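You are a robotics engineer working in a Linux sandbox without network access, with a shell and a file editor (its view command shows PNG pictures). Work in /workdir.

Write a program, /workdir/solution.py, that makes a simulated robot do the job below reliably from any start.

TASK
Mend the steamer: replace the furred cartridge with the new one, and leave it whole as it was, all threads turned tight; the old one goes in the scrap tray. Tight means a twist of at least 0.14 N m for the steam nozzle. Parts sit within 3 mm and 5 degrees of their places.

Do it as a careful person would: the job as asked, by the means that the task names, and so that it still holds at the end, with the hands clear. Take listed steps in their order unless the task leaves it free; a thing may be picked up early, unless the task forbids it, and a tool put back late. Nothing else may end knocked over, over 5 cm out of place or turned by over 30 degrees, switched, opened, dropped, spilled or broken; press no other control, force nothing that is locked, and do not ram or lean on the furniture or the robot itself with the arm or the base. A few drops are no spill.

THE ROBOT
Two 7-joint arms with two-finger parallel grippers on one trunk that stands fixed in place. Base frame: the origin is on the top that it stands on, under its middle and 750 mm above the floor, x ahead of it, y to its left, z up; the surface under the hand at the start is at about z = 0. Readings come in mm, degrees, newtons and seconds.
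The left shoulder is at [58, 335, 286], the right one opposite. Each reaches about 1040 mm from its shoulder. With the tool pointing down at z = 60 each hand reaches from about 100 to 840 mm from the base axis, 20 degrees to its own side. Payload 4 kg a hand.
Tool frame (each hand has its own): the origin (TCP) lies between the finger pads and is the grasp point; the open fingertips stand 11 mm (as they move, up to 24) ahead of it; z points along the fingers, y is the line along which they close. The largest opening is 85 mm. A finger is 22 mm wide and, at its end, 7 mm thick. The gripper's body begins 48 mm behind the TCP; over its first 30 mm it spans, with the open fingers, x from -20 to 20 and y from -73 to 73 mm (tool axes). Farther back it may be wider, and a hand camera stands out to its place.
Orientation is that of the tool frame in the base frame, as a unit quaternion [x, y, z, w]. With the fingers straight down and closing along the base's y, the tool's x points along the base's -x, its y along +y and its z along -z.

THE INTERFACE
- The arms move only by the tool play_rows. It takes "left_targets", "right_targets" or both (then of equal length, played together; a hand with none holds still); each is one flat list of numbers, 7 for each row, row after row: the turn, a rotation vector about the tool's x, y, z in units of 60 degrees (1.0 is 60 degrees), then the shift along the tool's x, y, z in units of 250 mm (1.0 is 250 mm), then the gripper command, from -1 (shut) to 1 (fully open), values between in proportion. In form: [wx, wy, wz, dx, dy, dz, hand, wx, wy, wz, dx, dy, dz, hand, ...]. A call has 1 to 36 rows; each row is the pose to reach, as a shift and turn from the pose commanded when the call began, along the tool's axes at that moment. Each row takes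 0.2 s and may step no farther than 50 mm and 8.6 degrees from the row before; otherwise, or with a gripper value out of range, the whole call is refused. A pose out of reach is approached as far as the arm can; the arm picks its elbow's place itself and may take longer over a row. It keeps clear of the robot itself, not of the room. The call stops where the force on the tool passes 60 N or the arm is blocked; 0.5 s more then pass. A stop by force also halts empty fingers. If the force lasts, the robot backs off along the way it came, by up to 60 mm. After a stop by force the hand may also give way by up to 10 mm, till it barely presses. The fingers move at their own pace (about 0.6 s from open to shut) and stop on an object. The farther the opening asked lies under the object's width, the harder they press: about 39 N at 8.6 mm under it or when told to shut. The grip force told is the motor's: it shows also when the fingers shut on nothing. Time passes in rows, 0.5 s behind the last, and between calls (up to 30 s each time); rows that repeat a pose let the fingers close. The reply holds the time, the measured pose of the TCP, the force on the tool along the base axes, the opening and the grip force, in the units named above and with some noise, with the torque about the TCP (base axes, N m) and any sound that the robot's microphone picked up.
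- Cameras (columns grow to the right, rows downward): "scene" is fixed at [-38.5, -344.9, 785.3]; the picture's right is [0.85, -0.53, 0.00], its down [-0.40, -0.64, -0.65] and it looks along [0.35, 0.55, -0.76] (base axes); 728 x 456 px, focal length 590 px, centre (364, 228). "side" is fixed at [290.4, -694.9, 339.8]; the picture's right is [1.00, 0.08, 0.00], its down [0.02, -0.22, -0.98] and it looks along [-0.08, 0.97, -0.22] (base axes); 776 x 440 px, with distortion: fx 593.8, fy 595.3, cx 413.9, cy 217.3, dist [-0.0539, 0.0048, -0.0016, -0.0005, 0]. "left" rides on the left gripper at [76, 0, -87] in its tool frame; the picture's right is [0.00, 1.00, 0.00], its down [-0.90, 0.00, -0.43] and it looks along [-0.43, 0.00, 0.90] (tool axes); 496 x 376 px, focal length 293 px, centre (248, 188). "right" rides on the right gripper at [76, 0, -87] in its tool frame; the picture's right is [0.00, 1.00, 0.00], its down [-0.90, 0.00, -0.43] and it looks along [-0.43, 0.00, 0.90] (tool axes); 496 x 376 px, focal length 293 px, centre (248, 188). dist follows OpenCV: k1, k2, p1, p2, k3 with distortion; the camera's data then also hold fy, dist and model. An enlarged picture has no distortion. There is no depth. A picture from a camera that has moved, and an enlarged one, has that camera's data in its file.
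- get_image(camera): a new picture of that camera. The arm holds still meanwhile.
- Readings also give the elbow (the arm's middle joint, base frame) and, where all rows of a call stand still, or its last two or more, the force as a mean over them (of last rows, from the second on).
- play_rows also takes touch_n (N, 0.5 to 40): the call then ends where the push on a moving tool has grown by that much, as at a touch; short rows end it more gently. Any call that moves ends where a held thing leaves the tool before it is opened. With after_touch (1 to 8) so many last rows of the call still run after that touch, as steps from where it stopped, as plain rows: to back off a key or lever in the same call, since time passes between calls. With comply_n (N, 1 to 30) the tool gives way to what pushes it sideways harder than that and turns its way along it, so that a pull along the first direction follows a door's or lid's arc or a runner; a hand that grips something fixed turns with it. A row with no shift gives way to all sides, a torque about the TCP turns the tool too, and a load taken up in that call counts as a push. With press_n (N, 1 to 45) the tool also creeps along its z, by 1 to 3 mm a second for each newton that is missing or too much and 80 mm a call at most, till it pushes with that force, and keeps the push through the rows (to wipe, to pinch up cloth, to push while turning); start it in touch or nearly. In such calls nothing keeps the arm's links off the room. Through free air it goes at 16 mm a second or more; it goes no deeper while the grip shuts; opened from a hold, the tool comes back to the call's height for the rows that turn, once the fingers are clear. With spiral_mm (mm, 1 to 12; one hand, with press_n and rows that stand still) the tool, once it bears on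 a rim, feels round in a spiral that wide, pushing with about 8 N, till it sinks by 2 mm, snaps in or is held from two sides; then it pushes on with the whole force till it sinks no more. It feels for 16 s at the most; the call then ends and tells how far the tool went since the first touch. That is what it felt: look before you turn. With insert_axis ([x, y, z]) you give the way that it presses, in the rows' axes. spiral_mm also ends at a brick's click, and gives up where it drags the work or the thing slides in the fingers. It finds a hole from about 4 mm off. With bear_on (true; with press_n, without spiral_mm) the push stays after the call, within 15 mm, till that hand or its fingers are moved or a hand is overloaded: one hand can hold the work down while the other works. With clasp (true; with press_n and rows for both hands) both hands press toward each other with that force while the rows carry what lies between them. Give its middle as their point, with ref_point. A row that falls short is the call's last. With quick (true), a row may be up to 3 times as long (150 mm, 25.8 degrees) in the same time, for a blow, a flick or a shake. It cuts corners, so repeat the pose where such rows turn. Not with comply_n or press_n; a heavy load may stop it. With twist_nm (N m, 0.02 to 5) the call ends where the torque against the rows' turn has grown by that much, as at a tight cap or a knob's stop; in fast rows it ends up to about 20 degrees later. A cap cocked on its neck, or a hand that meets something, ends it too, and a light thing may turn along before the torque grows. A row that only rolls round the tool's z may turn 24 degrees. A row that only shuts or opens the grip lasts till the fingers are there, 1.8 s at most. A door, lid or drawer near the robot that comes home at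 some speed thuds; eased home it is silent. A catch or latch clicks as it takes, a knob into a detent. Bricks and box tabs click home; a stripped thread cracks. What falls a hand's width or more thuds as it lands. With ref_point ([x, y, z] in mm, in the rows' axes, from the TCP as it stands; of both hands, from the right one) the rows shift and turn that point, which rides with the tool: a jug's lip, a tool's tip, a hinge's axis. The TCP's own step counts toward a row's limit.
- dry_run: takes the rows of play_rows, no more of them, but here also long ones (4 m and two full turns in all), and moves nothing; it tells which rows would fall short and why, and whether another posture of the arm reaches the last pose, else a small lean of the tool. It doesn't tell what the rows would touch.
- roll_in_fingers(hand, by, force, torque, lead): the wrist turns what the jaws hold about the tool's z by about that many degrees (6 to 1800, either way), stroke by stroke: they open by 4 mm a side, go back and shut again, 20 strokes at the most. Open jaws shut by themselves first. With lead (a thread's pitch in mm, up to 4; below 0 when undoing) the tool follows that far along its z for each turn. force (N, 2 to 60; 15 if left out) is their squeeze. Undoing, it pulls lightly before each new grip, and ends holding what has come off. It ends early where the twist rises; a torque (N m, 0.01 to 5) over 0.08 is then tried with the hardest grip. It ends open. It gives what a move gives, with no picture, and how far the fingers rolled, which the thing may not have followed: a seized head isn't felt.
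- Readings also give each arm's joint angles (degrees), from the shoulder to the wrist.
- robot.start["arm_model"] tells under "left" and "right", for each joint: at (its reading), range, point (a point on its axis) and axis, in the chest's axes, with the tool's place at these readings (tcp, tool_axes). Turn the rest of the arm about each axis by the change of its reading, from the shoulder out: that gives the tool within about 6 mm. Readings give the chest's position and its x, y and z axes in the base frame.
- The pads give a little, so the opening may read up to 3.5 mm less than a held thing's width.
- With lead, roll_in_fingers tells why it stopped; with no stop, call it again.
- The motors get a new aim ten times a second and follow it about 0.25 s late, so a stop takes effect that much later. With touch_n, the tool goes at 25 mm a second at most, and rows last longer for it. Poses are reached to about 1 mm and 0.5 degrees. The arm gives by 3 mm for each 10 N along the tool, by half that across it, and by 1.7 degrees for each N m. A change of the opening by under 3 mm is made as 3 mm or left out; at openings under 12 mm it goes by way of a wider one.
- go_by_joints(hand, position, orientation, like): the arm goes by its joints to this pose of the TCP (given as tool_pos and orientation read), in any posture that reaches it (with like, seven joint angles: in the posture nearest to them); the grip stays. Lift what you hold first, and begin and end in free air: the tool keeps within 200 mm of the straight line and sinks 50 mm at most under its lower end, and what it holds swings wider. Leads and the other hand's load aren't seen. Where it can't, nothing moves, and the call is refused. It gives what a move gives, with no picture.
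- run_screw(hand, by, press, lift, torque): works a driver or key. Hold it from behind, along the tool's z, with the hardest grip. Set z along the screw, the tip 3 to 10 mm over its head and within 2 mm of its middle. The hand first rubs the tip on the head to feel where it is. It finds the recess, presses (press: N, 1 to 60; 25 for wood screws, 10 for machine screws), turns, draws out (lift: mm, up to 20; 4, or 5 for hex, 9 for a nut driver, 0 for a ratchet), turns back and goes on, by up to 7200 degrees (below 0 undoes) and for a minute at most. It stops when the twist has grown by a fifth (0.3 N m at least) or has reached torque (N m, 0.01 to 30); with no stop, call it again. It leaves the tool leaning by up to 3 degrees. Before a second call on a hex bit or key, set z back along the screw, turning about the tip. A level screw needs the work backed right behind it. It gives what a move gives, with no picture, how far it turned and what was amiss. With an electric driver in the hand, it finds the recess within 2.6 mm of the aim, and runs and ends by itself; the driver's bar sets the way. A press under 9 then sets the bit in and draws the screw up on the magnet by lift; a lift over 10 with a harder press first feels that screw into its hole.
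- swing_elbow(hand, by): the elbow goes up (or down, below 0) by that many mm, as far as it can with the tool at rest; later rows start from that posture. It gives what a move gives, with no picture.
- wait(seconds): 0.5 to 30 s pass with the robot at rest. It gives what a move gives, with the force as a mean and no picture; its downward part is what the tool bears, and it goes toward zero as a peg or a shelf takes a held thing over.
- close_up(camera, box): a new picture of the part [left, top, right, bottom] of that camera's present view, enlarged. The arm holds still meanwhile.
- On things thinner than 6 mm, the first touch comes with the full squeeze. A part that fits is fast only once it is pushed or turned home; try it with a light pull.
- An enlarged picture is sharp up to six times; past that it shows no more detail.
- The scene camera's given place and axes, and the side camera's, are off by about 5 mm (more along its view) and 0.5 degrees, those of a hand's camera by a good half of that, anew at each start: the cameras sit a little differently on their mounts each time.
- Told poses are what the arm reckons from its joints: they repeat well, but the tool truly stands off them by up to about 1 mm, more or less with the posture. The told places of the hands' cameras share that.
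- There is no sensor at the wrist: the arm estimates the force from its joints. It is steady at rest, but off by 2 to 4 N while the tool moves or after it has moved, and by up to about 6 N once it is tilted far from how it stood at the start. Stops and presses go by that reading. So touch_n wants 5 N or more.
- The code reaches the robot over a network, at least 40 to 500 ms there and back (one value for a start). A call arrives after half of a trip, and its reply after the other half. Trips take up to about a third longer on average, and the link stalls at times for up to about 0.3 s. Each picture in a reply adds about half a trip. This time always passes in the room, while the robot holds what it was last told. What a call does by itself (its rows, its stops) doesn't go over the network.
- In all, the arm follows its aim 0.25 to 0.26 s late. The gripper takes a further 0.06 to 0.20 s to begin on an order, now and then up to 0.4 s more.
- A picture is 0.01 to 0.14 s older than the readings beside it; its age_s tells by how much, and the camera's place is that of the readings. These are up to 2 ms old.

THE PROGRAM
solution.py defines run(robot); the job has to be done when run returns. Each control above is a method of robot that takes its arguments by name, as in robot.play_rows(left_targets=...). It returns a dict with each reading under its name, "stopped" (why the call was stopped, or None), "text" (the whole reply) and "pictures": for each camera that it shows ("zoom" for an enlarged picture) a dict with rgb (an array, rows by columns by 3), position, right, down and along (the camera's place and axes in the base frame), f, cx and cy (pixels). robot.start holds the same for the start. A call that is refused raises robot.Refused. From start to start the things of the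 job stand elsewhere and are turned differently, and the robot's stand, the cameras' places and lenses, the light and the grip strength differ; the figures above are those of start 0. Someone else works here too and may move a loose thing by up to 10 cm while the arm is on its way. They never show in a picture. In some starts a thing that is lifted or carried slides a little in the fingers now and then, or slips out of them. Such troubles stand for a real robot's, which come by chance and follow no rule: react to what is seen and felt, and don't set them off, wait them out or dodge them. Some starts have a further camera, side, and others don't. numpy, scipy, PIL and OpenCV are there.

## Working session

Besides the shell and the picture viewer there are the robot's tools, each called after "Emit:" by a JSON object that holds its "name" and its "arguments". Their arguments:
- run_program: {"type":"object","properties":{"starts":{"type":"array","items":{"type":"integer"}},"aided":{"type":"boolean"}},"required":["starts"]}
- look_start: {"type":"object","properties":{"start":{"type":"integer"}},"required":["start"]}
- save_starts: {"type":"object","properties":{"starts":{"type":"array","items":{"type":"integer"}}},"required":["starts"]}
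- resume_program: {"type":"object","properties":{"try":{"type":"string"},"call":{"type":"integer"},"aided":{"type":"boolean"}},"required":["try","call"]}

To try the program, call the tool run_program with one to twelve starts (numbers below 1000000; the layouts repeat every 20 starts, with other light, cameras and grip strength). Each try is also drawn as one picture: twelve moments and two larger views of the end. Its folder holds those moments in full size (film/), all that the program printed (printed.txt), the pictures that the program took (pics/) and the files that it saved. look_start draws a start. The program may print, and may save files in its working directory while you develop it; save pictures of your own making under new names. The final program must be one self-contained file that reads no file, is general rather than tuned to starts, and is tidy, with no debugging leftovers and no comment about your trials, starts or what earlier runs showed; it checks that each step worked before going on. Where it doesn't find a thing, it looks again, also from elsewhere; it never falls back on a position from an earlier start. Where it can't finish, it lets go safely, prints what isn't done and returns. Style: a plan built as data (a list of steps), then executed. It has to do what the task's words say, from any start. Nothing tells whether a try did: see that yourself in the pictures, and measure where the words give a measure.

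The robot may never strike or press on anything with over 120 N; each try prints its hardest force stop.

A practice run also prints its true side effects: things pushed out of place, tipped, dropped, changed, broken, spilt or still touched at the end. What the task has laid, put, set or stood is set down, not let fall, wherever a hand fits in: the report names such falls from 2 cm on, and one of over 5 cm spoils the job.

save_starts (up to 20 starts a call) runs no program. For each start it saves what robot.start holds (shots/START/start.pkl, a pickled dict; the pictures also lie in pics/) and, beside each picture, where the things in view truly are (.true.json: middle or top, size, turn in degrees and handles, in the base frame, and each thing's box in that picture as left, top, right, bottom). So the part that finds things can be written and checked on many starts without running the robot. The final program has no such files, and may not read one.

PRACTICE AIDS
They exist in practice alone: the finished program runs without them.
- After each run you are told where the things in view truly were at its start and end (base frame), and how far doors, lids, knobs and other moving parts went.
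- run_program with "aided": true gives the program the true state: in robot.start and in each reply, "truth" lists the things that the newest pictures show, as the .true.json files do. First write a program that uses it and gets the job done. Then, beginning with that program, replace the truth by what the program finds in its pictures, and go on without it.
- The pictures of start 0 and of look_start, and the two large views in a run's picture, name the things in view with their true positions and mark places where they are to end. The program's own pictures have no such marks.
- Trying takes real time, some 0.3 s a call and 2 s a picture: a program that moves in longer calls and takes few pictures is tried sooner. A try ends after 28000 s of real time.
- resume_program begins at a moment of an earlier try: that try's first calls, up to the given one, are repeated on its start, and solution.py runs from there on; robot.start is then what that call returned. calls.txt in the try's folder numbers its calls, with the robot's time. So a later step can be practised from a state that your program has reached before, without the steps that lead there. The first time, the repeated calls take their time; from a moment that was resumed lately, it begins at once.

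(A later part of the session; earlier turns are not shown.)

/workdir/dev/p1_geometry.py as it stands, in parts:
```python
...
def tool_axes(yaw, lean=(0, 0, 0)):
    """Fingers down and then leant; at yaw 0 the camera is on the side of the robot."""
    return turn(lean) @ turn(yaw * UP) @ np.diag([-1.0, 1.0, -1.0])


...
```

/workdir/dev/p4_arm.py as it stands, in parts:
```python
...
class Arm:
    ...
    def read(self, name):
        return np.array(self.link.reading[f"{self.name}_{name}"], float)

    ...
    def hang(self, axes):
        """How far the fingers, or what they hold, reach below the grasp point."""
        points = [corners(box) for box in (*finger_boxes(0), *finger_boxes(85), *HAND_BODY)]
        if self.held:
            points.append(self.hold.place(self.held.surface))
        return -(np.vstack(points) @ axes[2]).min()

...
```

```bash
cd /workdir/dev; cat p5_job.py
```

```text
# ---------------------------------------------------------------- the job

HOVER = 70.0
STROKE = 176.0
YAWS = range(-165, 181, 15)
SURE = 0.55         # quality of a fit, for a part where it is expected
CONVINCING = 0.68   # and for one anywhere else
NEAR_SEAT = 20.0    # of the nozzle's turn; from here on it is felt home
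HARD_STOP = 0.6     # torque over that of free turning: met once
STEADY_STOP = 0.22  # or kept up over many degrees
REST = np.array([330.0, 620.0, 380.0])
MEETINGS = [np.array([380.0, 110.0, 215.0]), np.array([330.0, 100.0, 260.0])]
LOOKOUTS = [(np.array([x, y, z], float), tool_axes(yaw, turn(yaw * UP) @ [0, pitch, 0]))
            for x, y, z, yaw, pitch in [(335, 20, 415, 0, 22), (300, 165, 350, 0, 20),
                                        (340, -170, 380, -15, 20), (250, 100, 340, -180, 10),
                                        (280, -150, 340, -180, 10)]]


class Job:
    """What is known of the table, and the steps that work on it."""

    def __init__(self, robot):
        self.link = Link(robot)
        self.arm, self.idle = Arm(self.link, "right"), Arm(self.link, "left")
        self.poses = {}     # of the parts that are in no hand, as last seen
        self.mounted = [BASE, OLD, NOZZLE, DOME]
        self.tray = None
        self.overviews = []
        self.spoilt = []    # places where the hand or a part has met something unforeseen

    # ---- moving among the things

    def obstacles(self, without=None):
        points = [pose.place(part.surface) for part, pose in self.poses.items()
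                  if part is not without]
        if self.tray is not None:
            for start, end in zip(self.tray, np.roll(self.tray, 1, axis=0)):
                points += [np.linspace(start, end, 30) - drop * UP for drop in (0, 10, 20)]
        column = circles([(48, z) for z in range(0, 260, 12)], 32)
        points += [at_height(arm.shoulder, 0) + column for arm in (self.arm, self.idle)]
        return np.vstack(points)

    def safe_height(self, *all_axes):
        tops = [pose.place(part.surface)[:, 2].max() for part, pose in self.poses.items()]
        return max([110, *tops]) + 14 + max(self.arm.hang(axes) for axes in (*all_axes, tool_axes(0)))

    def rise(self, *all_axes):
        arm = self.arm
        height = self.safe_height(arm.axes, *all_axes)
        if arm.position[2] < height - 4:
            arm.move(at_height(arm.position, height), step=15)

    def travel(self, position, axes):
        """Goes up, across over everything, and down to a pose."""
        arm = self.arm
        height = self.safe_height(arm.axes, axes)
        if apart(position, arm.position) > 8 or np.linalg.norm(turn_between(arm.axes, axes)) > 8:
            self.rise(axes)
            arm.move(at_height(position, max(height, position[2])), axes, step=25)
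        elif position[2] < arm.position[2]:
            arm.move(at_height(position, max(position[2], min(height, arm.position[2]))), axes)
        else:
            arm.move(position, axes)
        if apart(position, arm.position) > 12 or (
                arm.position[2] > position[2] + 0.5 and not arm.feel(position)):
            self.spoilt.append((position, axes))
            raise Trouble(f"something is in the way of the {arm.name} arm")

    def choose(self, options, opening, without=None):
        """The reachable one of the (cost, position, axes) options that has most room."""
        arm, points, scored = self.arm, self.obstacles(without), []
        for cost, position, axes in options:
            roll = abs(wrapped(yaw_and_lean(axes)[0] - arm.easy_yaw(position)))
            room = clearance(position, axes, opening, points)
            tried = sum(np.linalg.norm(np.cross(position - place, way[:, 2])) < 15
                        and angle_between(axes[:, 1], way[:, 1]) < 25 for place, way in self.spoilt)
            if roll < 150 and room > 1:
                scored.append((cost + 0.1 * max(roll - 100, 0) + 15 * tried - min(room, 14),
                               position, axes))
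        scored.sort(key=lambda entry: entry[0])
        for _, position, axes in scored[:4] + scored[4::max(1, len(scored) // 24)]:
            if arm.reaches(position, axes, self.safe_height(arm.axes, axes), HOVER):
                return position, axes
        return None

    def rest(self, arm):
        """Takes an arm out to its side, above all things, and there brings its elbow up."""
        position = REST * [1, arm.side, 1]
        axes = tool_axes(arm.easy_yaw(position))
        if arm.position[2] < 320:
            arm.move(at_height(arm.position, 330))
        arm.move(position, axes)
        like = [-arm.side * bearing_of(position - arm.shoulder), 10, 0, 85, 0, 85, 0]
        for _ in range(4):
            if np.abs(arm.read("joint angles") - like).max() > 50:
                with contextlib.suppress(Trouble):
                    arm.go_by_joints(position, axes, like)

    def change_arms(self):
        self.rest(self.arm)
        self.arm, self.idle = self.idle, self.arm

    def suit_arm_to(self, place):
        """Changes arms if the other one reaches a place with more ease."""
        if self.idle.strain(place) < self.arm.strain(place):
            if self.arm.held:
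                self.set_aside(self.arm.held)
            self.change_arms()

    # ---- seeing

    def look(self, points=None, margin=15.0):
        view = self.arm.look(points, margin)
        if self.arm.held:
            view.block(self.arm.held_pose().place(self.arm.held.surface * 1.03))
        return view

    def note(self, part, pose):
        """Keeps a part's pose; a part of the steamer tells where all of it is."""
        if part in self.mounted:
            for other in self.mounted:
                z = self.poses[other].foot[2] if other in self.poses else other.seat_z
                self.poses[other] = Pose(at_height(pose.foot, z))
        elif (part in CARTRIDGES and pose.tilt < 25 and pose.foot[2] < NECK_Z - 6
              and apart(pose.at(part.length), self.poses[BASE].foot) < 9):
            self.mounted.append(part)
            self.poses[part] = Pose(at_height(self.poses[BASE].foot, pose.foot[2]))
        else:
            self.poses[part] = pose

    def levels(self, part):
        if part in self.mounted:
            return [self.poses[part].foot[2] if part in self.poses else part.seat_z]
        return [0.0, PLATE_Z, part.seat_z]

    def sight(self, part, guess=None):
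        """Measures a part near a guess, by a close look. Returns whether it is there."""
        expected, guess = guess is None, guess or self.poses[part]
        loose = part not in self.mounted
        view = self.look(guess.place(NECK.points if part is BASE else part.surface))
        if part is BASE and len(self.mounted) > 1:
            view.block(guess.place(circles([(18.5, NECK_Z), (18.5, 98)])))
        freedom = ANY_WAY if loose else ON_LEVEL if self.arm.calibrated else UPRIGHT
        pose, quality = fit(view, part.shapes, guess, freedom)
        if quality < 0.8:
            pose, quality = best([(pose, quality), spot(view, part, self.levels(part), freedom)])
        expected &= apart(pose.at(part.middle), guess.at(part.middle)) < 12
        if (quality < (SURE if expected else CONVINCING)
                or not -12 < pose.place(part.surface)[:, 2].min() < 140):
            return False
        if part in CARTRIDGES and pose.axis @ (guess.axis if part is NEW else UP) < 0:
            pose = pose.flipped(part.length)
        if part is NEW:
            pose = stripes_down(view, pose)
        if pose.tilt < 9 and part is not DOME:
            pose = Pose(pose.at(0.85 * part.length) - 0.85 * part.length * UP)
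        elif pose.tilt > 165:
            pose = Pose(pose.foot, -UP)
        self.note(part, pose)
        return True

    def search(self, found_in, what):
        """Looks from here and then from each lookout, till found_in likes a view."""
        arm = self.arm
        self.rise()
        if found_in(self.look()):
            return
        for position, axes in LOOKOUTS:
            if arm.side > 0:
                mirror = np.diag([1.0, -1.0, 1.0])
                position, axes = mirror @ position, mirror @ axes @ mirror
            arm.move(position, axes)
            if found_in(self.look()):
                return
        raise Trouble(f"the {what} is nowhere to be seen")

    def part_in(self, view, part):
        """Takes a close look at each place where the view may show the part."""
        tried = []
        for guess in guesses(view, part, self.levels(part), part not in self.mounted):
            pixel = view.project(guess.at(part.middle))
            if len(tried) < 4 and all(np.linalg.norm(pixel - other) > 15 for other in tried):
                tried.append(pixel)
                if self.sight(part, guess):
                    return True
        return False

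    def find(self, part):
        self.search(lambda view: self.part_in(view, part), part.name)

    def known(self, part):
        """The pose of a part, which is searched for if there is none."""
        if part not in self.poses:
            self.find(part)
        return self.poses[part]

    def tray_in(self, view):
        rim = spot_tray(view)
        self.tray = self.tray if rim is None else rim
        return rim is not None

    def viewpoints(self, place):
        """The (cost, position, axes) from which the camera sees a place past what is held."""
        arm, height = self.arm, max(self.safe_height(), 165)
        yaw = arm.yaw if arm.held is DOME else arm.easy_yaw(place)
        asides = {None: [(0, 0), (0, 90), (0, -90)], DOME: [(0, 165), (0, -165)]}
        for off, aside in itertools.product(YAWS, asides.get(arm.held, [(45, 0)])):
            axes = tool_axes(yaw + off)
            position = at_height(place - axes[:, :2] @ aside, height)
            cost = abs(off) / 15 + abs(aside[1]) / 30 + apart(position, arm.position) / 200
            yield cost, position, axes

    def visit(self, part):
        """Measures a part from close by."""
        for _ in range(3):
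            before = self.known(part).at(part.middle)
            viewpoint = self.choose(self.viewpoints(before), self.arm.opening)
            if viewpoint is None:
                raise Trouble(f"the hand cannot get near the {part.name}")
            self.travel(*viewpoint)
            if not self.sight(part):
                self.find(part)
            elif apart(before, self.poses[part].at(part.middle)) < 15:
                return
        raise Trouble(f"the {part.name} does not stay where it was seen")

    def measure_steamer(self):
        """Visits the part by which the steamer is best seen as it now is."""
        self.visit(next((part for part in (DOME, NOZZLE) if part in self.mounted), BASE))

    def calibrate(self, hand):
        """Finds how the camera sits on a hand, by views of the dome's knob from several sides."""
        if self.arm.name != hand:
            self.change_arms()
        self.measure_steamer()
        arm, pose, sightings = self.arm, self.poses[DOME], []
        low = pose.at(DOME.length)[2] + 18
        yaw = arm.easy_yaw(pose.foot)
        for roll, aside, up in [(-88, 0, HOVER), (-88, 0, 0), (88, 0, 0), (88, 40, HOVER)]:
            axes = tool_axes(yaw + roll)
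            arm.move(at_height(pose.foot - aside * axes[:, 0], low + up), axes)
            view = arm.look(pose.place(KNOB.points))
            seen, quality = fit(view, [KNOB], pose, UPRIGHT, reaches=(9, 5, 2.5, 1.2, 1))
            if quality < SURE:
                raise Trouble("the dome's knob is no longer in view")
            sightings.append((view, seen.at(KNOB.middle)))
        mount, middle, miss = camera_mount(sightings, pose.at(KNOB.middle)[2])
        if miss > 1.0:
            raise Trouble("the views of the steamer do not agree")
        arm.mount, arm.calibrated = mount, True
        self.note(DOME, Pose(middle))

    # ---- taking hold

    def grasps(self, part, pose, roll):
        """The ways to take a part: by its top if it stands, else across it near its foot."""
        if pose.tilt < 35 or part is DOME:
            slants = (0,) if part in self.mounted else (0, 18, -18, 33, -33)
            wanted = self.arm.easy_yaw(pose.foot) + roll
            for off, slant in itertools.product(YAWS, slants):
                axes = tool_axes(wanted + off, swing(UP, pose.axis)) @ turn([0, slant, 0])
                cost = (abs(off) / 60 + abs(slant) / (8 if pose.tilt > 12 else 2)
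                        + angle_between(axes[:, 2], -UP) / 10)
                yield cost, pose.at(part.grip_at - 12) - (12 + abs(slant) / 9) * axes[:, 2], axes
            return
        across = unit(-UP + pose.axis[2] * pose.axis + 1e-3 * level(0))
        rounds, leans = range(-30, 31, 15), (0, 15, 30)
        if pose.tilt > 130:
            rounds, leans = range(0, 360, 20), (30, 45, 60)
        heights = (10,) if part is NOZZLE else (20, 14)
        for about, lean, sign, height, depth in itertools.product(
                rounds, leans, (1, -1), heights, (12, 9)):
            straight = turn(about * pose.axis) @ across
            closing = unit(np.cross(straight, pose.axis))
            fingers = turn(lean * closing) @ straight
            cost = (angle_between(fingers, -UP) / 8 + (sign < 0)
                    + (heights[0] - height + 12 - depth) / 3)
            yield cost, pose.at(height) - depth * fingers, finger_axes(fingers, sign * closing)

    @staticmethod
    def end_grasps(part, pose):
        """The ways to take a lying part by its two ends."""
        if abs(pose.tilt - 90) < 25:
            for sign, about in itertools.product((1, -1), range(-30, 31, 15)):
                fingers = turn(about * pose.axis) @ unit(-UP + pose.axis[2] * pose.axis)
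                axes = finger_axes(fingers, sign * pose.axis)
                yield abs(about) / 10, pose.at(part.length / 2) - 6 * fingers, axes

    def line_up(self, part, roll, by_ends):
        """Brings the open hand to hover over a part. Returns the pose in which to shut it."""
        opening = opening_for(part.length if by_ends else part.width)

        def best_grasp(pose):
            grasps = self.end_grasps(part, pose) if by_ends else self.grasps(part, pose, roll)
            return self.choose(grasps, opening, part)

        for _ in range(5):
            self.suit_arm_to(self.known(part).foot)
            if apart(self.arm.position, self.poses[part].foot) > 120:
                self.visit(self.seen_by(part))
            before = self.poses[part]
            grasp = best_grasp(before)
            if grasp is None:
                self.change_arms()
                grasp = best_grasp(before)
            if grasp is None:
                if part not in self.mounted:
                    del self.poses[part]
                raise NoGrasp(f"no hand can get at the {part.name}")
            position, axes = grasp
            self.arm.opening = opening
            self.travel(position - HOVER * axes[:, 2], axes)
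< truncated lines 314-409 >
...m, self.idle = taker, giver
        giver.move(giver.position - 80 * giver.axes[:, 2], step=15)
        self.rest(giver)

    @staticmethod
    def end_on(part, pose, giver_axes):
        """The grasp from the top on a part that the other hand holds near its foot."""
        closing = unit(np.cross(giver_axes[:, 2], pose.axis))
        return pose.at(max(part.grip_at, part.length - 3)), finger_axes(-pose.axis, closing)

    # ---- setting down

    def carrying(self, place, yaw):
        """The tool's pose with the held part standing on a place, or lying if held by its ends."""
        arm, axes = self.arm, tool_axes(yaw)
        if arm.holds_by_ends():
            return place + arm.held.radius * UP - axes @ arm.hold.at(arm.held.middle), axes
        axes = turn(swing(axes @ arm.hold.axis, UP)) @ axes
        return place - axes @ arm.hold.foot, axes

    def lower_onto(self, place, yaw, above):
        """Lowers the held part toward a place. Returns how far short of it the part stops."""
        position, axes = self.carrying(place, yaw)
        self.travel(position + above * UP, axes)
        self.arm.feel(position - 8 * UP, step=2)
        return self.arm.measured()[0][2] - position[2]

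    def release(self):
        """Opens the fingers and lifts them clear."""
        arm, part = self.arm, self.arm.held
        self.poses[part] = arm.held_pose()
        arm.let_go()
        arm.move(arm.position - HOVER * arm.axes[:, 2], step=15)

    def set_down(self, places):
        """Sets the held part down on that one of the (cost, place) pairs which suits best."""
        arm, part = self.arm, self.arm.held
        arm.measure_hold()
        choice = self.choose([(cost + abs(off) / 15, *self.carrying(place, arm.yaw + off))
                              for cost, place in places for off in YAWS],
                             opening_for(arm.read("grip_width")))
        if choice is None:
            raise Trouble(f"there is no room to set down the {part.name}")
        position, axes = choice
        place = at_height(arm.hold.moved(*choice).at(part.middle), places[0][1][2])
        self.travel(at_height(position, self.safe_height(axes)), axes)
        arm.measure_hold()
        if self.lower_onto(place, arm.yaw, above=20) > 8:
            self.spoilt.append(choice)
            raise Trouble(f"the {part.name} met something above its place")
        self.release()

    def bare_places(self, part, margin=0.0):
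        """(cost, place) pairs on the bare table, near the steamer and out of the way."""
        places = np.array([(x, y, 0.0) for x in range(170, 480, 10) for y in range(-420, 430, 10)])
        reach = np.linalg.norm((places - self.arm.shoulder)[:, :2], axis=1)
        places = places[(reach > 265) & (reach < 620)]
        known = cKDTree(self.obstacles()[:, :2]).query(places[:, :2])[0]
        for other, pose in self.poses.items():
            keep_off = other.radius + (90 if other in CARTRIDGES else 0)
            known = np.minimum(known, np.linalg.norm((places - pose.foot)[:, :2], axis=1) - keep_off)
        for place, _ in self.spoilt:
            known = np.minimum(known, np.linalg.norm((places - place)[:, :2], axis=1) + 10)
        for tolerance in (0.03, 0.045, 0.07):
            seen = np.max([bare_table(view, places, tolerance) for view in self.overviews], axis=0)
            room = np.minimum(seen + 8, known) - part.radius - margin
            cost = np.linalg.norm(places - self.poses[BASE].foot, axis=1) - 2 * np.minimum(room, 45)
            order = [index for index in np.argsort(cost) if room[index] > 18]
            if order:
                return [((cost[index] - cost.min()) / 20, places[index]) for index in order[:40:8]]
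        return []

    # ---- the steps

    def survey(self):
        for position, axes in LOOKOUTS[:3]:
            self.arm.move(position, axes)
            view = self.look()
            self.overviews.append(view)
            if NEW not in self.poses:
                self.part_in(view, NEW)
            if self.tray is None:
                self.tray_in(view)
        self.known(NEW)
        if self.tray is None:
            self.search(self.tray_in, "scrap tray")

    def set_aside(self, part):
        self.pick_up(part)
        self.set_down(self.bare_places(part))
        if not self.sight(part) or self.poses[part].tilt > 8:
            raise Trouble(f"the {part.name} does not stand where it was put")

    def wind(self, part, angle, **options):
        """Turns the gripped nozzle on its thread. Returns False if a twist ended that."""
        arm, before = self.arm, self.arm.axes
        free = arm.roll(angle, THREAD_LEAD * angle * UP, **options)
        rise = THREAD_LEAD * (angle if free else -turn_between(before, arm.axes)[2])
        self.poses[part] = Pose(self.poses[part].at(rise))
        return free

    def grip_anew(self, part, angle, first_place):
        """Opens after a stroke, rolls back, and shuts over the axis that the hand went round."""
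        arm = self.arm
        middle = (first_place + arm.measured()[0]) / 2
        arm.let_go()
        arm.roll(angle, at_height(middle - arm.position, 0))
        arm.shut_on(part)

    def unscrew(self, part):
        self.grasp(part, roll=-STROKE / 2)
        arm = self.arm
        for stroke in range(12):
            first_place = arm.measured()[0]
            self.wind(part, STROKE, step=15 if stroke else 8)
            if self.poses[part].foot[2] > NOZZLE_LOOSE_Z:
                self.poses[part] = Pose(at_height(self.poses[part].foot, NOZZLE_LOOSE_Z))
                hold, start = self.poses[part].seen_from(*arm.measured()), arm.position
                if arm.move(start + 10 * UP, step=1, touch_n=TOUCH):
                    self.take(part)
                    arm.hold = hold
                    return
                arm.move(start)
            self.grip_anew(part, -STROKE, first_place)
        raise Trouble(f"the {part.name} does not come off")

    def scrap(self, part):
        self.suit_arm_to(self.tray.mean(0))
        self.pick_up(part)
        arm = self.arm
        for _ in range(3):
            before = self.tray.mean(0)
            axes = tool_axes(arm.easy_yaw(before))
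            self.travel(at_height(before - 50 * axes[:, 0], self.safe_height(axes)), axes)
            self.search(self.tray_in, "scrap tray")
            if apart(before, self.tray.mean(0)) < 20:
                break
        middle = at_height(self.tray.mean(0), TRAY_FLOOR_Z)
        self.set_down([(0, middle), *((3, middle + 15 * level(way)) for way in range(0, 360, 60))])
        if not self.lies_in_tray(part):
            raise Trouble(f"the {part.name} is not in the tray")

    def lies_in_tray(self, part):
        self.visit(part)
        self.search(self.tray_in, "scrap tray")
        middle = self.poses[part].at(part.middle)
        rim = self.tray[:, :2].astype(np.float32)
        return cv2.pointPolygonTest(rim, middle[:2].tolist(), True) > 10 and middle[2] < 55

    def inspect_tray(self, part):
        self.suit_arm_to(self.tray.mean(0))
        if self.arm.held or not self.lies_in_tray(part):
            self.scrap(part)

    def over_steamer(self, part, z):
        """Brings the part, held truly, to the steamer. Returns where its foot goes, and the yaw."""
        for _ in range(3):
            self.pick_up(part)
            if self.arm.holds_truly():
                self.measure_steamer()
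                self.arm.measure_hold()
            if self.arm.holds_truly():
                return at_height(self.poses[BASE].foot, z), self.arm.yaw
            self.set_aside(part)
        raise Trouble(f"the {part.name} sits askew in the fingers")

    def insert(self, part):
        if part is not self.arm.held:
            self.known(part)
        if part not in self.mounted:
            foot, yaw = self.over_steamer(part, part.seat_z)
            arm, depth = self.arm, NECK_Z - part.seat_z
            if self.lower_onto(foot, yaw, above=depth + 10) > depth - 6:
                arm.bear(30, spiral_mm=4)
            if arm.held_pose().foot[2] > NECK_Z - 6:
                raise Trouble(f"the {part.name} does not go into the neck")
            arm.bear(30)
            self.release()
            self.mounted.append(part)
            self.poses[part] = Pose(foot)
        for force in (35, 45):
            self.measure_steamer()
            proud = self.press(part, force)
            if proud < -5:
                self.mounted.remove(part)
                del self.poses[part]
                raise Trouble(f"the {part.name} is not in the neck")
            if proud < 2:
                return
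        raise Trouble(f"the {part.name} does not go home")

    def press(self, part, force):
        """Pushes on a part with the shut fingers. Returns how far over its seat it then is."""
        arm, reach = self.arm, part.length + fingertips(0)
        top = at_height(self.poses[part].foot, part.seat_z + reach)
        self.travel(top + 45 * UP, tool_axes(arm.yaw))
        arm.grip(0.0)
        if not arm.feel(top - 12 * UP, step=2):
            arm.bear(force)
        proud = arm.position[2] - top[2]
        arm.move(top + 45 * UP, step=10)
        arm.grip(opening_for(part.width))
        arm.reckon(anew=True)
        return proud

    def put_on(self, part, z, above):
        """Sets a part on the steamer, lets it settle, and sees that it sits in the middle."""
        foot, yaw = self.over_steamer(part, z)
        short = self.lower_onto(foot, yaw, above)
        if short > 7:
            raise Trouble(f"the {part.name} does not go down on the steamer")
        if part is DOME:
            self.arm.bear(25)
        self.release()
        view = self.look(Pose(foot).place(part.surface))
        pose, quality = fit(view, part.shapes, Pose(foot), ON_LEVEL)
        if quality < SURE or apart(pose.foot, foot) > 2.5:
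            raise Trouble(f"the {part.name} sits askew")
        self.mounted.append(part)
        self.poses[part] = Pose(foot)

    def screw_on(self, part):
        if part not in self.mounted:
            self.put_on(part, NOZZLE_LOOSE_Z, above=40)
        self.grasp(part, roll=STROKE / 2)
        arm, tight = self.arm, self.run_down(part)
        arm.let_go()
        arm.move(arm.position + HOVER * UP, step=15)
        seat = Pose(at_height(self.poses[part].foot, part.seat_z))
        view = self.look(seat.place(part.surface))
        pose, quality = best(fit(view, part.shapes, Pose(seat.at(up)), UPRIGHT) for up in (0, 6))
        proud = pose.foot[2] - part.seat_z if quality > SURE else 0
        self.poses[part] = Pose(seat.at(proud if proud > 4 else 0))
        if proud > 4:
            self.unscrew(part)
            raise Trouble(f"the {part.name} has not gone down its thread")
        if not tight:
            raise Trouble(f"the {part.name} is not tight")

    def turn_left(self, part):
        """The angle that the nozzle has yet to turn to its seat, by count."""
        return (self.poses[part].foot[2] - part.seat_z) / THREAD_LEAD

    def run_down(self, part):
        """Screws the gripped nozzle down, stroke by stroke. Returns whether it got tight."""
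        while self.turn_left(part) > -150:
            first_place, before = self.arm.measured()[0], self.turn_left(part)
            angle = min(STROKE, before - NEAR_SEAT)
            if angle < 5 or not self.wind(part, -angle, step=8, twist_nm=0.5):
                if abs(angle) > 5:      # the count is out, and the nozzle may bear on its seat
                    self.wind(part, NEAR_SEAT, step=4)
                if self.tighten(part):
                    return True
            self.grip_anew(part, before - self.turn_left(part), first_place)
        return False

    def tighten(self, part):
        """Turns on degree by degree. Returns whether the torque rose over that of free turning."""
        twists = []
        while len(twists) < 3 * NEAR_SEAT:
            self.wind(part, -1.0, step=0.5)
            twists.append(self.arm.twist())
            rise = np.array(twists[6:]) - np.median(twists[:6])
            steady = (rise > STEADY_STOP).sum() >= 12 and self.turn_left(part) < -10
            if steady or (rise > HARD_STOP).any():
                return True
        return False

    def press_on(self, part):
        if part not in self.mounted:
            self.link.sounds.clear()
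            self.put_on(part, part.seat_z, above=15)
        for force in (25, 35, 45, None):
            if any("snap" in sound or "click" in sound for sound in self.link.sounds):
                return
            if force:
                self.press(part, force)
        raise Trouble(f"the {part.name} does not snap home")

    def withdraw(self):
        self.rest(self.arm)
        self.rest(self.idle)

    # ---- when a step goes wrong

    def recover(self):
        """Draws the hands back from whatever they touch; what is held stays held."""
        for arm in (self.idle, self.arm):
            if not arm.held and arm.opening < 50:
                arm.grip(max(opening_for(arm.read("grip_width")), 56))
            if arm.position[2] < 300:
                arm.move(arm.position - 50 * arm.axes[:, 2], step=10)
            if arm is self.idle:
                self.rest(arm)

    def give_up(self):
        """Sets down what is held and takes the hands away."""
        if self.arm.held:
            self.set_down(self.bare_places(self.arm.held))
        self.rest(self.arm)


Step = namedtuple("Step", "name action arguments", defaults=[()])

PLAN = [
    Step("take the arms out to the sides", Job.withdraw),
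    Step("true up the left camera", Job.calibrate, ["left"]),
    Step("true up the right camera", Job.calibrate, ["right"]),
    Step("look over the table", Job.survey),
    Step("set the dome aside", Job.set_aside, [DOME]),
    Step("unscrew the nozzle", Job.unscrew, [NOZZLE]),
    Step("set the nozzle aside", Job.set_aside, [NOZZLE]),
    Step("put the old cartridge in the scrap tray", Job.scrap, [OLD]),
    Step("push the new cartridge home", Job.insert, [NEW]),
    Step("screw the nozzle on tight", Job.screw_on, [NOZZLE]),
    Step("press the dome on", Job.press_on, [DOME]),
    Step("see that the old cartridge is still in the tray", Job.inspect_tray, [OLD]),
    Step("take the hands away", Job.withdraw),
]
ATTEMPTS = 8


def attempt(name, action, *arguments):
    try:
        action(*arguments)
    except Exception as trouble:
        print(f"{name}: {trouble}")
        return False
    return True


def run(robot):
    job = Job(robot)
    for number, step in enumerate(PLAN):
        for _ in range(ATTEMPTS):
            if attempt(step.name, step.action, job, *step.arguments):
                break
            attempt("draw back", job.recover)
        else:
            attempt("let go", job.give_up)
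            print("Not done:", "; ".join(left.name for left in PLAN[number:]))
            return
    print("The steamer is mended.")
```

```bash
cd /workdir/dev; python3 - <<'E'
s=open('p5_job.py').read()
a='''        return max([110, *tops]) + 14 + max(self.arm.hang(axes) for axes in (*all_axes, tool_axes(0)))
'''
b='''        hang = max(self.arm.hang(axes) for axes in (*all_axes, tool_axes(0)))
        return max([110, *tops]) + 14 + hang
'''
assert a in s; s=s.replace(a,b)
a='''            known = np.minimum(known, np.linalg.norm((places - pose.foot)[:, :2], axis=1) - keep_off)
'''
b='''            distance = np.linalg.norm((places - pose.foot)[:, :2], axis=1)
            known = np.minimum(known, distance - keep_off)
'''
assert a in s; s=s.replace(a,b)
open('p5_job.py','w').write(s)
E
awk 'length>100{print FILENAME":"FNR": "length}' p1_geometry.py p2_view.py p3_find.py p4_arm.py p5_job.py; ./build.sh dev; cat sm.py; cat devtail.py | head -70
```

```text
1622 ../solution.py
"""sm.py RUNNO: one short summary for each try of a run"""
import glob,sys,re,os
import numpy as np
for d in sorted(glob.glob(f'/workdir/runs/{sys.argv[1]}_start*'),key=lambda s:int(s.split('start')[-1])):
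    L=open(d+'/log.txt').read().split('\n'); out=[]
    def F(l): return np.array(re.search(r'F=\[([^\]]*)\]',l).group(1).split(),float)
    pull=[F(l)[2] for l in L if 'scrap>pick_up ' in l and 'F=' in l][:1]
    lat=[np.hypot(*F(l)[:2]) for l in L if 'wind>roll' in l and 'F=' in l] or [0]
    tw=[re.search(r'Tz=(\S+)',l).group(1) for l in L if 'tighten' in l and 'Tz=' in l]
    pr=[f"{float(l.split()[1]):.1f}" for l in L if 'PROUD' in l]
    yaw=re.findall(r'(?:MOUNT|SIGHT base).*yaw=(-?\d+)','\n'.join(L))
    t=re.findall(r' t=([\d.]+)','\n'.join(L))[-1]
    print(os.path.basename(d),'t',t,'pull',*pull,'lat %.1f'%max(lat),'tw',*tw[-4:],'proud',*pr,'yaw',*yaw[:1],*yaw[-1:],'spiral' if any('spiral_mm' in l for l in L) else '','HO' if any('hand_over' in l for l in L) else '',*re.findall(r'heard: (\w+)','\n'.join(L)))
    n=''
    for l in L:
        if l[:1]=='#': n=l.split()[0]
        if 'TROUBLE' in l or 'Error' in l: print('    ',n,l[:150].replace('!!!!! TROUBLE',''))


# ======== development wrapper
import pickle as _pk, traceback as _tb, sys as _sys
np.set_printoptions(precision=2, suppress=True, linewidth=220)
_truth = {}
def LOG(*a):
    with open("log.txt", "a") as f: f.write(" ".join(map(str, a)) + "\n")
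_rec = []
_call = Link.call
def _where():
    names = []
    f = _sys._getframe(2)
    while f and f.f_code.co_name not in ("attempt", "run"):
        names.append(f.f_code.co_name); f = f.f_back
    return ">".join(n for n in names[::-1] if n not in ("play", "_play", "<lambda>", "act", "move", "look") and not n.startswith("_"))
def _logged(self, control, **kw):
    r = _call(self, control, **kw)
    _rec.append((control, kw, r, _where()))
    for t in r.get("truth") or []:
        if "centre" in t and "size" in t: _truth[t["name"]] = t
    if control == "dry_run": LOG(f"  dry {_where()} {r['text'][:150]}")
    elif control in ("get_image", "close_up"): LOG(f"#{self.robot._n} pic {_where()}")
    elif control != "play_rows": LOG(f"#{self.robot._n} {control} {r['text'][:600]}")
    return r
Link.call = _logged
_play0 = Arm.play
def _play(self, poses, **o):
    try: return _play0(self, poses, **o)
    finally:
        r = self.link.reading; p, R = self.measured(); yaw, lean = yaw_and_lean(R)
        extra = [x[:200] for x in r["text"].split("\n") if not x.startswith(("left_", "right_", "chest", "time_s", "left joints", "right joints"))]
        LOG(f"#{self.link.robot._n} {_rec[-1][3]} {self.name[0]} t={r['time_s']} p={p} e={p - poses[-1][0]} y={yaw:.0f} l={lean[:2]} F={self.read('contact_force')} Tz={self.read('wrist_torque')[2]} w={self.read('grip_width')} q7={self.read('joint angles')[6]:.0f} {o or ''} {extra or ''}")
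Arm.play = _play
_TN = {DOME: "steam dome", NOZZLE: "steam nozzle", OLD: "furred cartridge", NEW: "new cartridge", BASE: "cap steamer"}
def _tr(part):
    t = _truth.get(_TN[part])
    return f"TRUE c={t['centre']} tilt={t['tilt']} yaw={t['yaw']}" if t else ""
_fit0 = fit
_q = []
def fit(*a, **k):
    r = _fit0(*a, **k); _q.append(round(r[1], 2)); return r
_sight0 = Job.sight
def _sight(self, part, guess=None):
    _q.clear(); ok = _sight0(self, part, guess); p = self.poses.get(part)
    LOG("   SIGHT", part.name, ok, len(_q), _q[0], max(_q), *([p.at(part.length / 2), f"tilt={p.tilt:.1f}"] if ok else []), _tr(part)); return ok
Job.sight = _sight
_mh0 = Arm.measure_hold
def _mh(self):
    _q.clear(); b = self.hold; r = _mh0(self); p = self.held_pose()
    LOG("   HOLD", self.held.name, len(_q), max(_q), b.foot, b.axis, "->", self.hold.foot, self.hold.axis, p.at(self.held.length / 2), f"tilt={p.tilt:.1f}", _tr(self.held)); return r
Arm.measure_hold = _mh
_cm0 = camera_mount
def camera_mount(s, h):
    r = _cm0(s, h); LOG("   MOUNT", *r, _q[-4:], _tr(BASE)); return r
_sp0 = Job.press
def _sp(self, part, force):
    r = _sp0(self, part, force); LOG("   PROUD", r, _tr(part)); return r
Job.press = _sp
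_att0 = attempt
def attempt(name, action, *a):
    LOG("=====", name)
    def act(*a):
        try: action(*a)
        except Trouble as t: LOG("!!!!! TROUBLE", t); raise
        except Exception: LOG("!!!!! TROUBLE CRASH", _tb.format_exc()[-1500:]); raise
    return _att0(name, act, *a)
_run0 = run
def run(robot):
    try: _run0(robot)
```

```bash
cd /workdir/dev; sed -n 312,415p p5_job.py
```

```text
            position, axes = grasp
            self.arm.opening = opening
            self.travel(position - HOVER * axes[:, 2], axes)
            if not self.sight(self.seen_by(part)):
                self.find(self.seen_by(part))
                continue
            after = self.poses[part]
            if after.near(before, part.middle, 9, 9):
                rotation = turn(swing(before.axis, after.axis))
                return after.foot + rotation @ (position - before.foot), rotation @ axes
        raise Trouble(f"the {part.name} does not stay where it was seen")

    def seen_by(self, part):
        """A cartridge in the steamer is found by the neck round it."""
        return BASE if part in self.mounted and part in CARTRIDGES else part

    def grasp(self, part, roll=0.0, by_ends=False):
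        """Shuts a hand on a part where it is."""
        position, axes = self.line_up(part, roll, by_ends)
        arm, before = self.arm, self.poses[part]
        arm.move(position - HOVER * axes[:, 2], axes)
        if not arm.feel(position):
            self.spoilt.append((position, axes))
            raise Trouble(f"the fingers met something on their way to the {part.name}")
        if not self.sight(self.seen_by(part)):
            self.spoilt.append((position, axes))
            raise Trouble(f"the {part.name} is not between the fingers")
        after = self.poses[part]
        shift = at_height(after.at(part.grip_at) - before.at(part.grip_at), 0)
        if np.linalg.norm(shift) > 12 or angle_between(after.axis, before.axis) > 30:
            raise Trouble(f"the {part.name} has been moved")
        if part in self.mounted:
            arm.move(position + shift, axes)
        arm.shut_on(part, by_ends)

    def take(self, part):
        """From here on the grasped part rides with the hand."""
        arm = self.arm
        arm.held, arm.hold = part, self.poses.pop(part).seen_from(*arm.measured())
        if part in self.mounted:
            self.mounted.remove(part)

    def lift(self, part):
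        """Draws a grasped part out of its place, and puts it back if more comes along."""
        arm, pose, mounted = self.arm, self.poses[part], list(self.mounted)
        start, away = arm.position, unit(UP + pose.axis) if pose.tilt < 45 else UP
        self.take(part)
        arm.move(start + 16 * away, step=2)
        arm.move(start + 60 * away, step=4)
        if arm.read("contact_force")[2] < -15:
            arm.feel(start, step=2)
            self.release()
            self.mounted, self.poses[part] = mounted, pose
            raise Trouble(f"the {part.name} is stuck")
        self.rise()

    def pick_up(self, part):
        """Leaves a part in the hand at work, held by its top and clear of all else."""
        if self.arm.held is not part:
            try:
                self.grasp(part)
            except NoGrasp:
                self.grasp(part, by_ends=True)
            self.lift(part)
        if self.arm.holds_by_ends():
            self.set_down(self.bare_places(part, margin=25))
            self.grasp(part)
            self.lift(part)
        if angle_between(self.arm.hold.axis, -UP) > 45:
            self.hand_over(part)

    def hand_over(self, part):
        """The other hand takes a part, held across, by its top."""
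        giver, taker = self.arm, self.idle
        giver.measure_hold()
        for meeting, bearing in itertools.product(MEETINGS, (90, 120, 60, 145)):
            half = np.radians(angle_between(giver.hold.axis, -UP) / 2)
            across = np.sin(half) * level(taker.side * bearing)
            axes = Rotation.align_vectors([across + np.cos(half) * UP, across - np.cos(half) * UP],
                                          [giver.hold.axis, UP])[0].as_matrix()
            position = meeting * [1, taker.side, 1]
            taken = self.end_on(part, giver.hold.moved(position, axes), axes)
            if giver.reaches(position, axes, 0, 0) and taker.reaches(*taken, 0, HOVER):
                break
        else:
            raise Trouble("the hands cannot meet")
        self.travel(position, axes)
        position, axes = self.end_on(part, giver.held_pose(), giver.axes)
        taker.opening = opening_for(part.width)
        taker.move(position - HOVER * axes[:, 2], axes)
        giver.measure_hold()
        position, axes = self.end_on(part, giver.held_pose(), giver.axes)
        taker.move(position - 45 * axes[:, 2], axes)
        if not taker.feel(position):
            raise Trouble("the hands met too soon")
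        taker.shut_on(part)
        taker.held, taker.hold = part, giver.held_pose().seen_from(*taker.measured())
        giver.let_go()
        self.arm, self.idle = taker, giver
        giver.move(giver.position - 80 * giver.axes[:, 2], step=15)
        self.rest(giver)

    @staticmethod
    def end_on(part, pose, giver_axes):
```

```bash
cd /workdir; wc -l solution.py; ls runs | tail -5; tail -5 solution.py
```

```text
1622 solution.py
027_start7
028_start10
028_start13
028_start14
028_start3
_run0 = run
def run(robot):
    try: _run0(robot)
    except Exception: print(_tb.format_exc()[-700:]); LOG(_tb.format_exc())
    finally: _pk.dump((robot.start, _rec), open("rec.pkl", "wb"))
```

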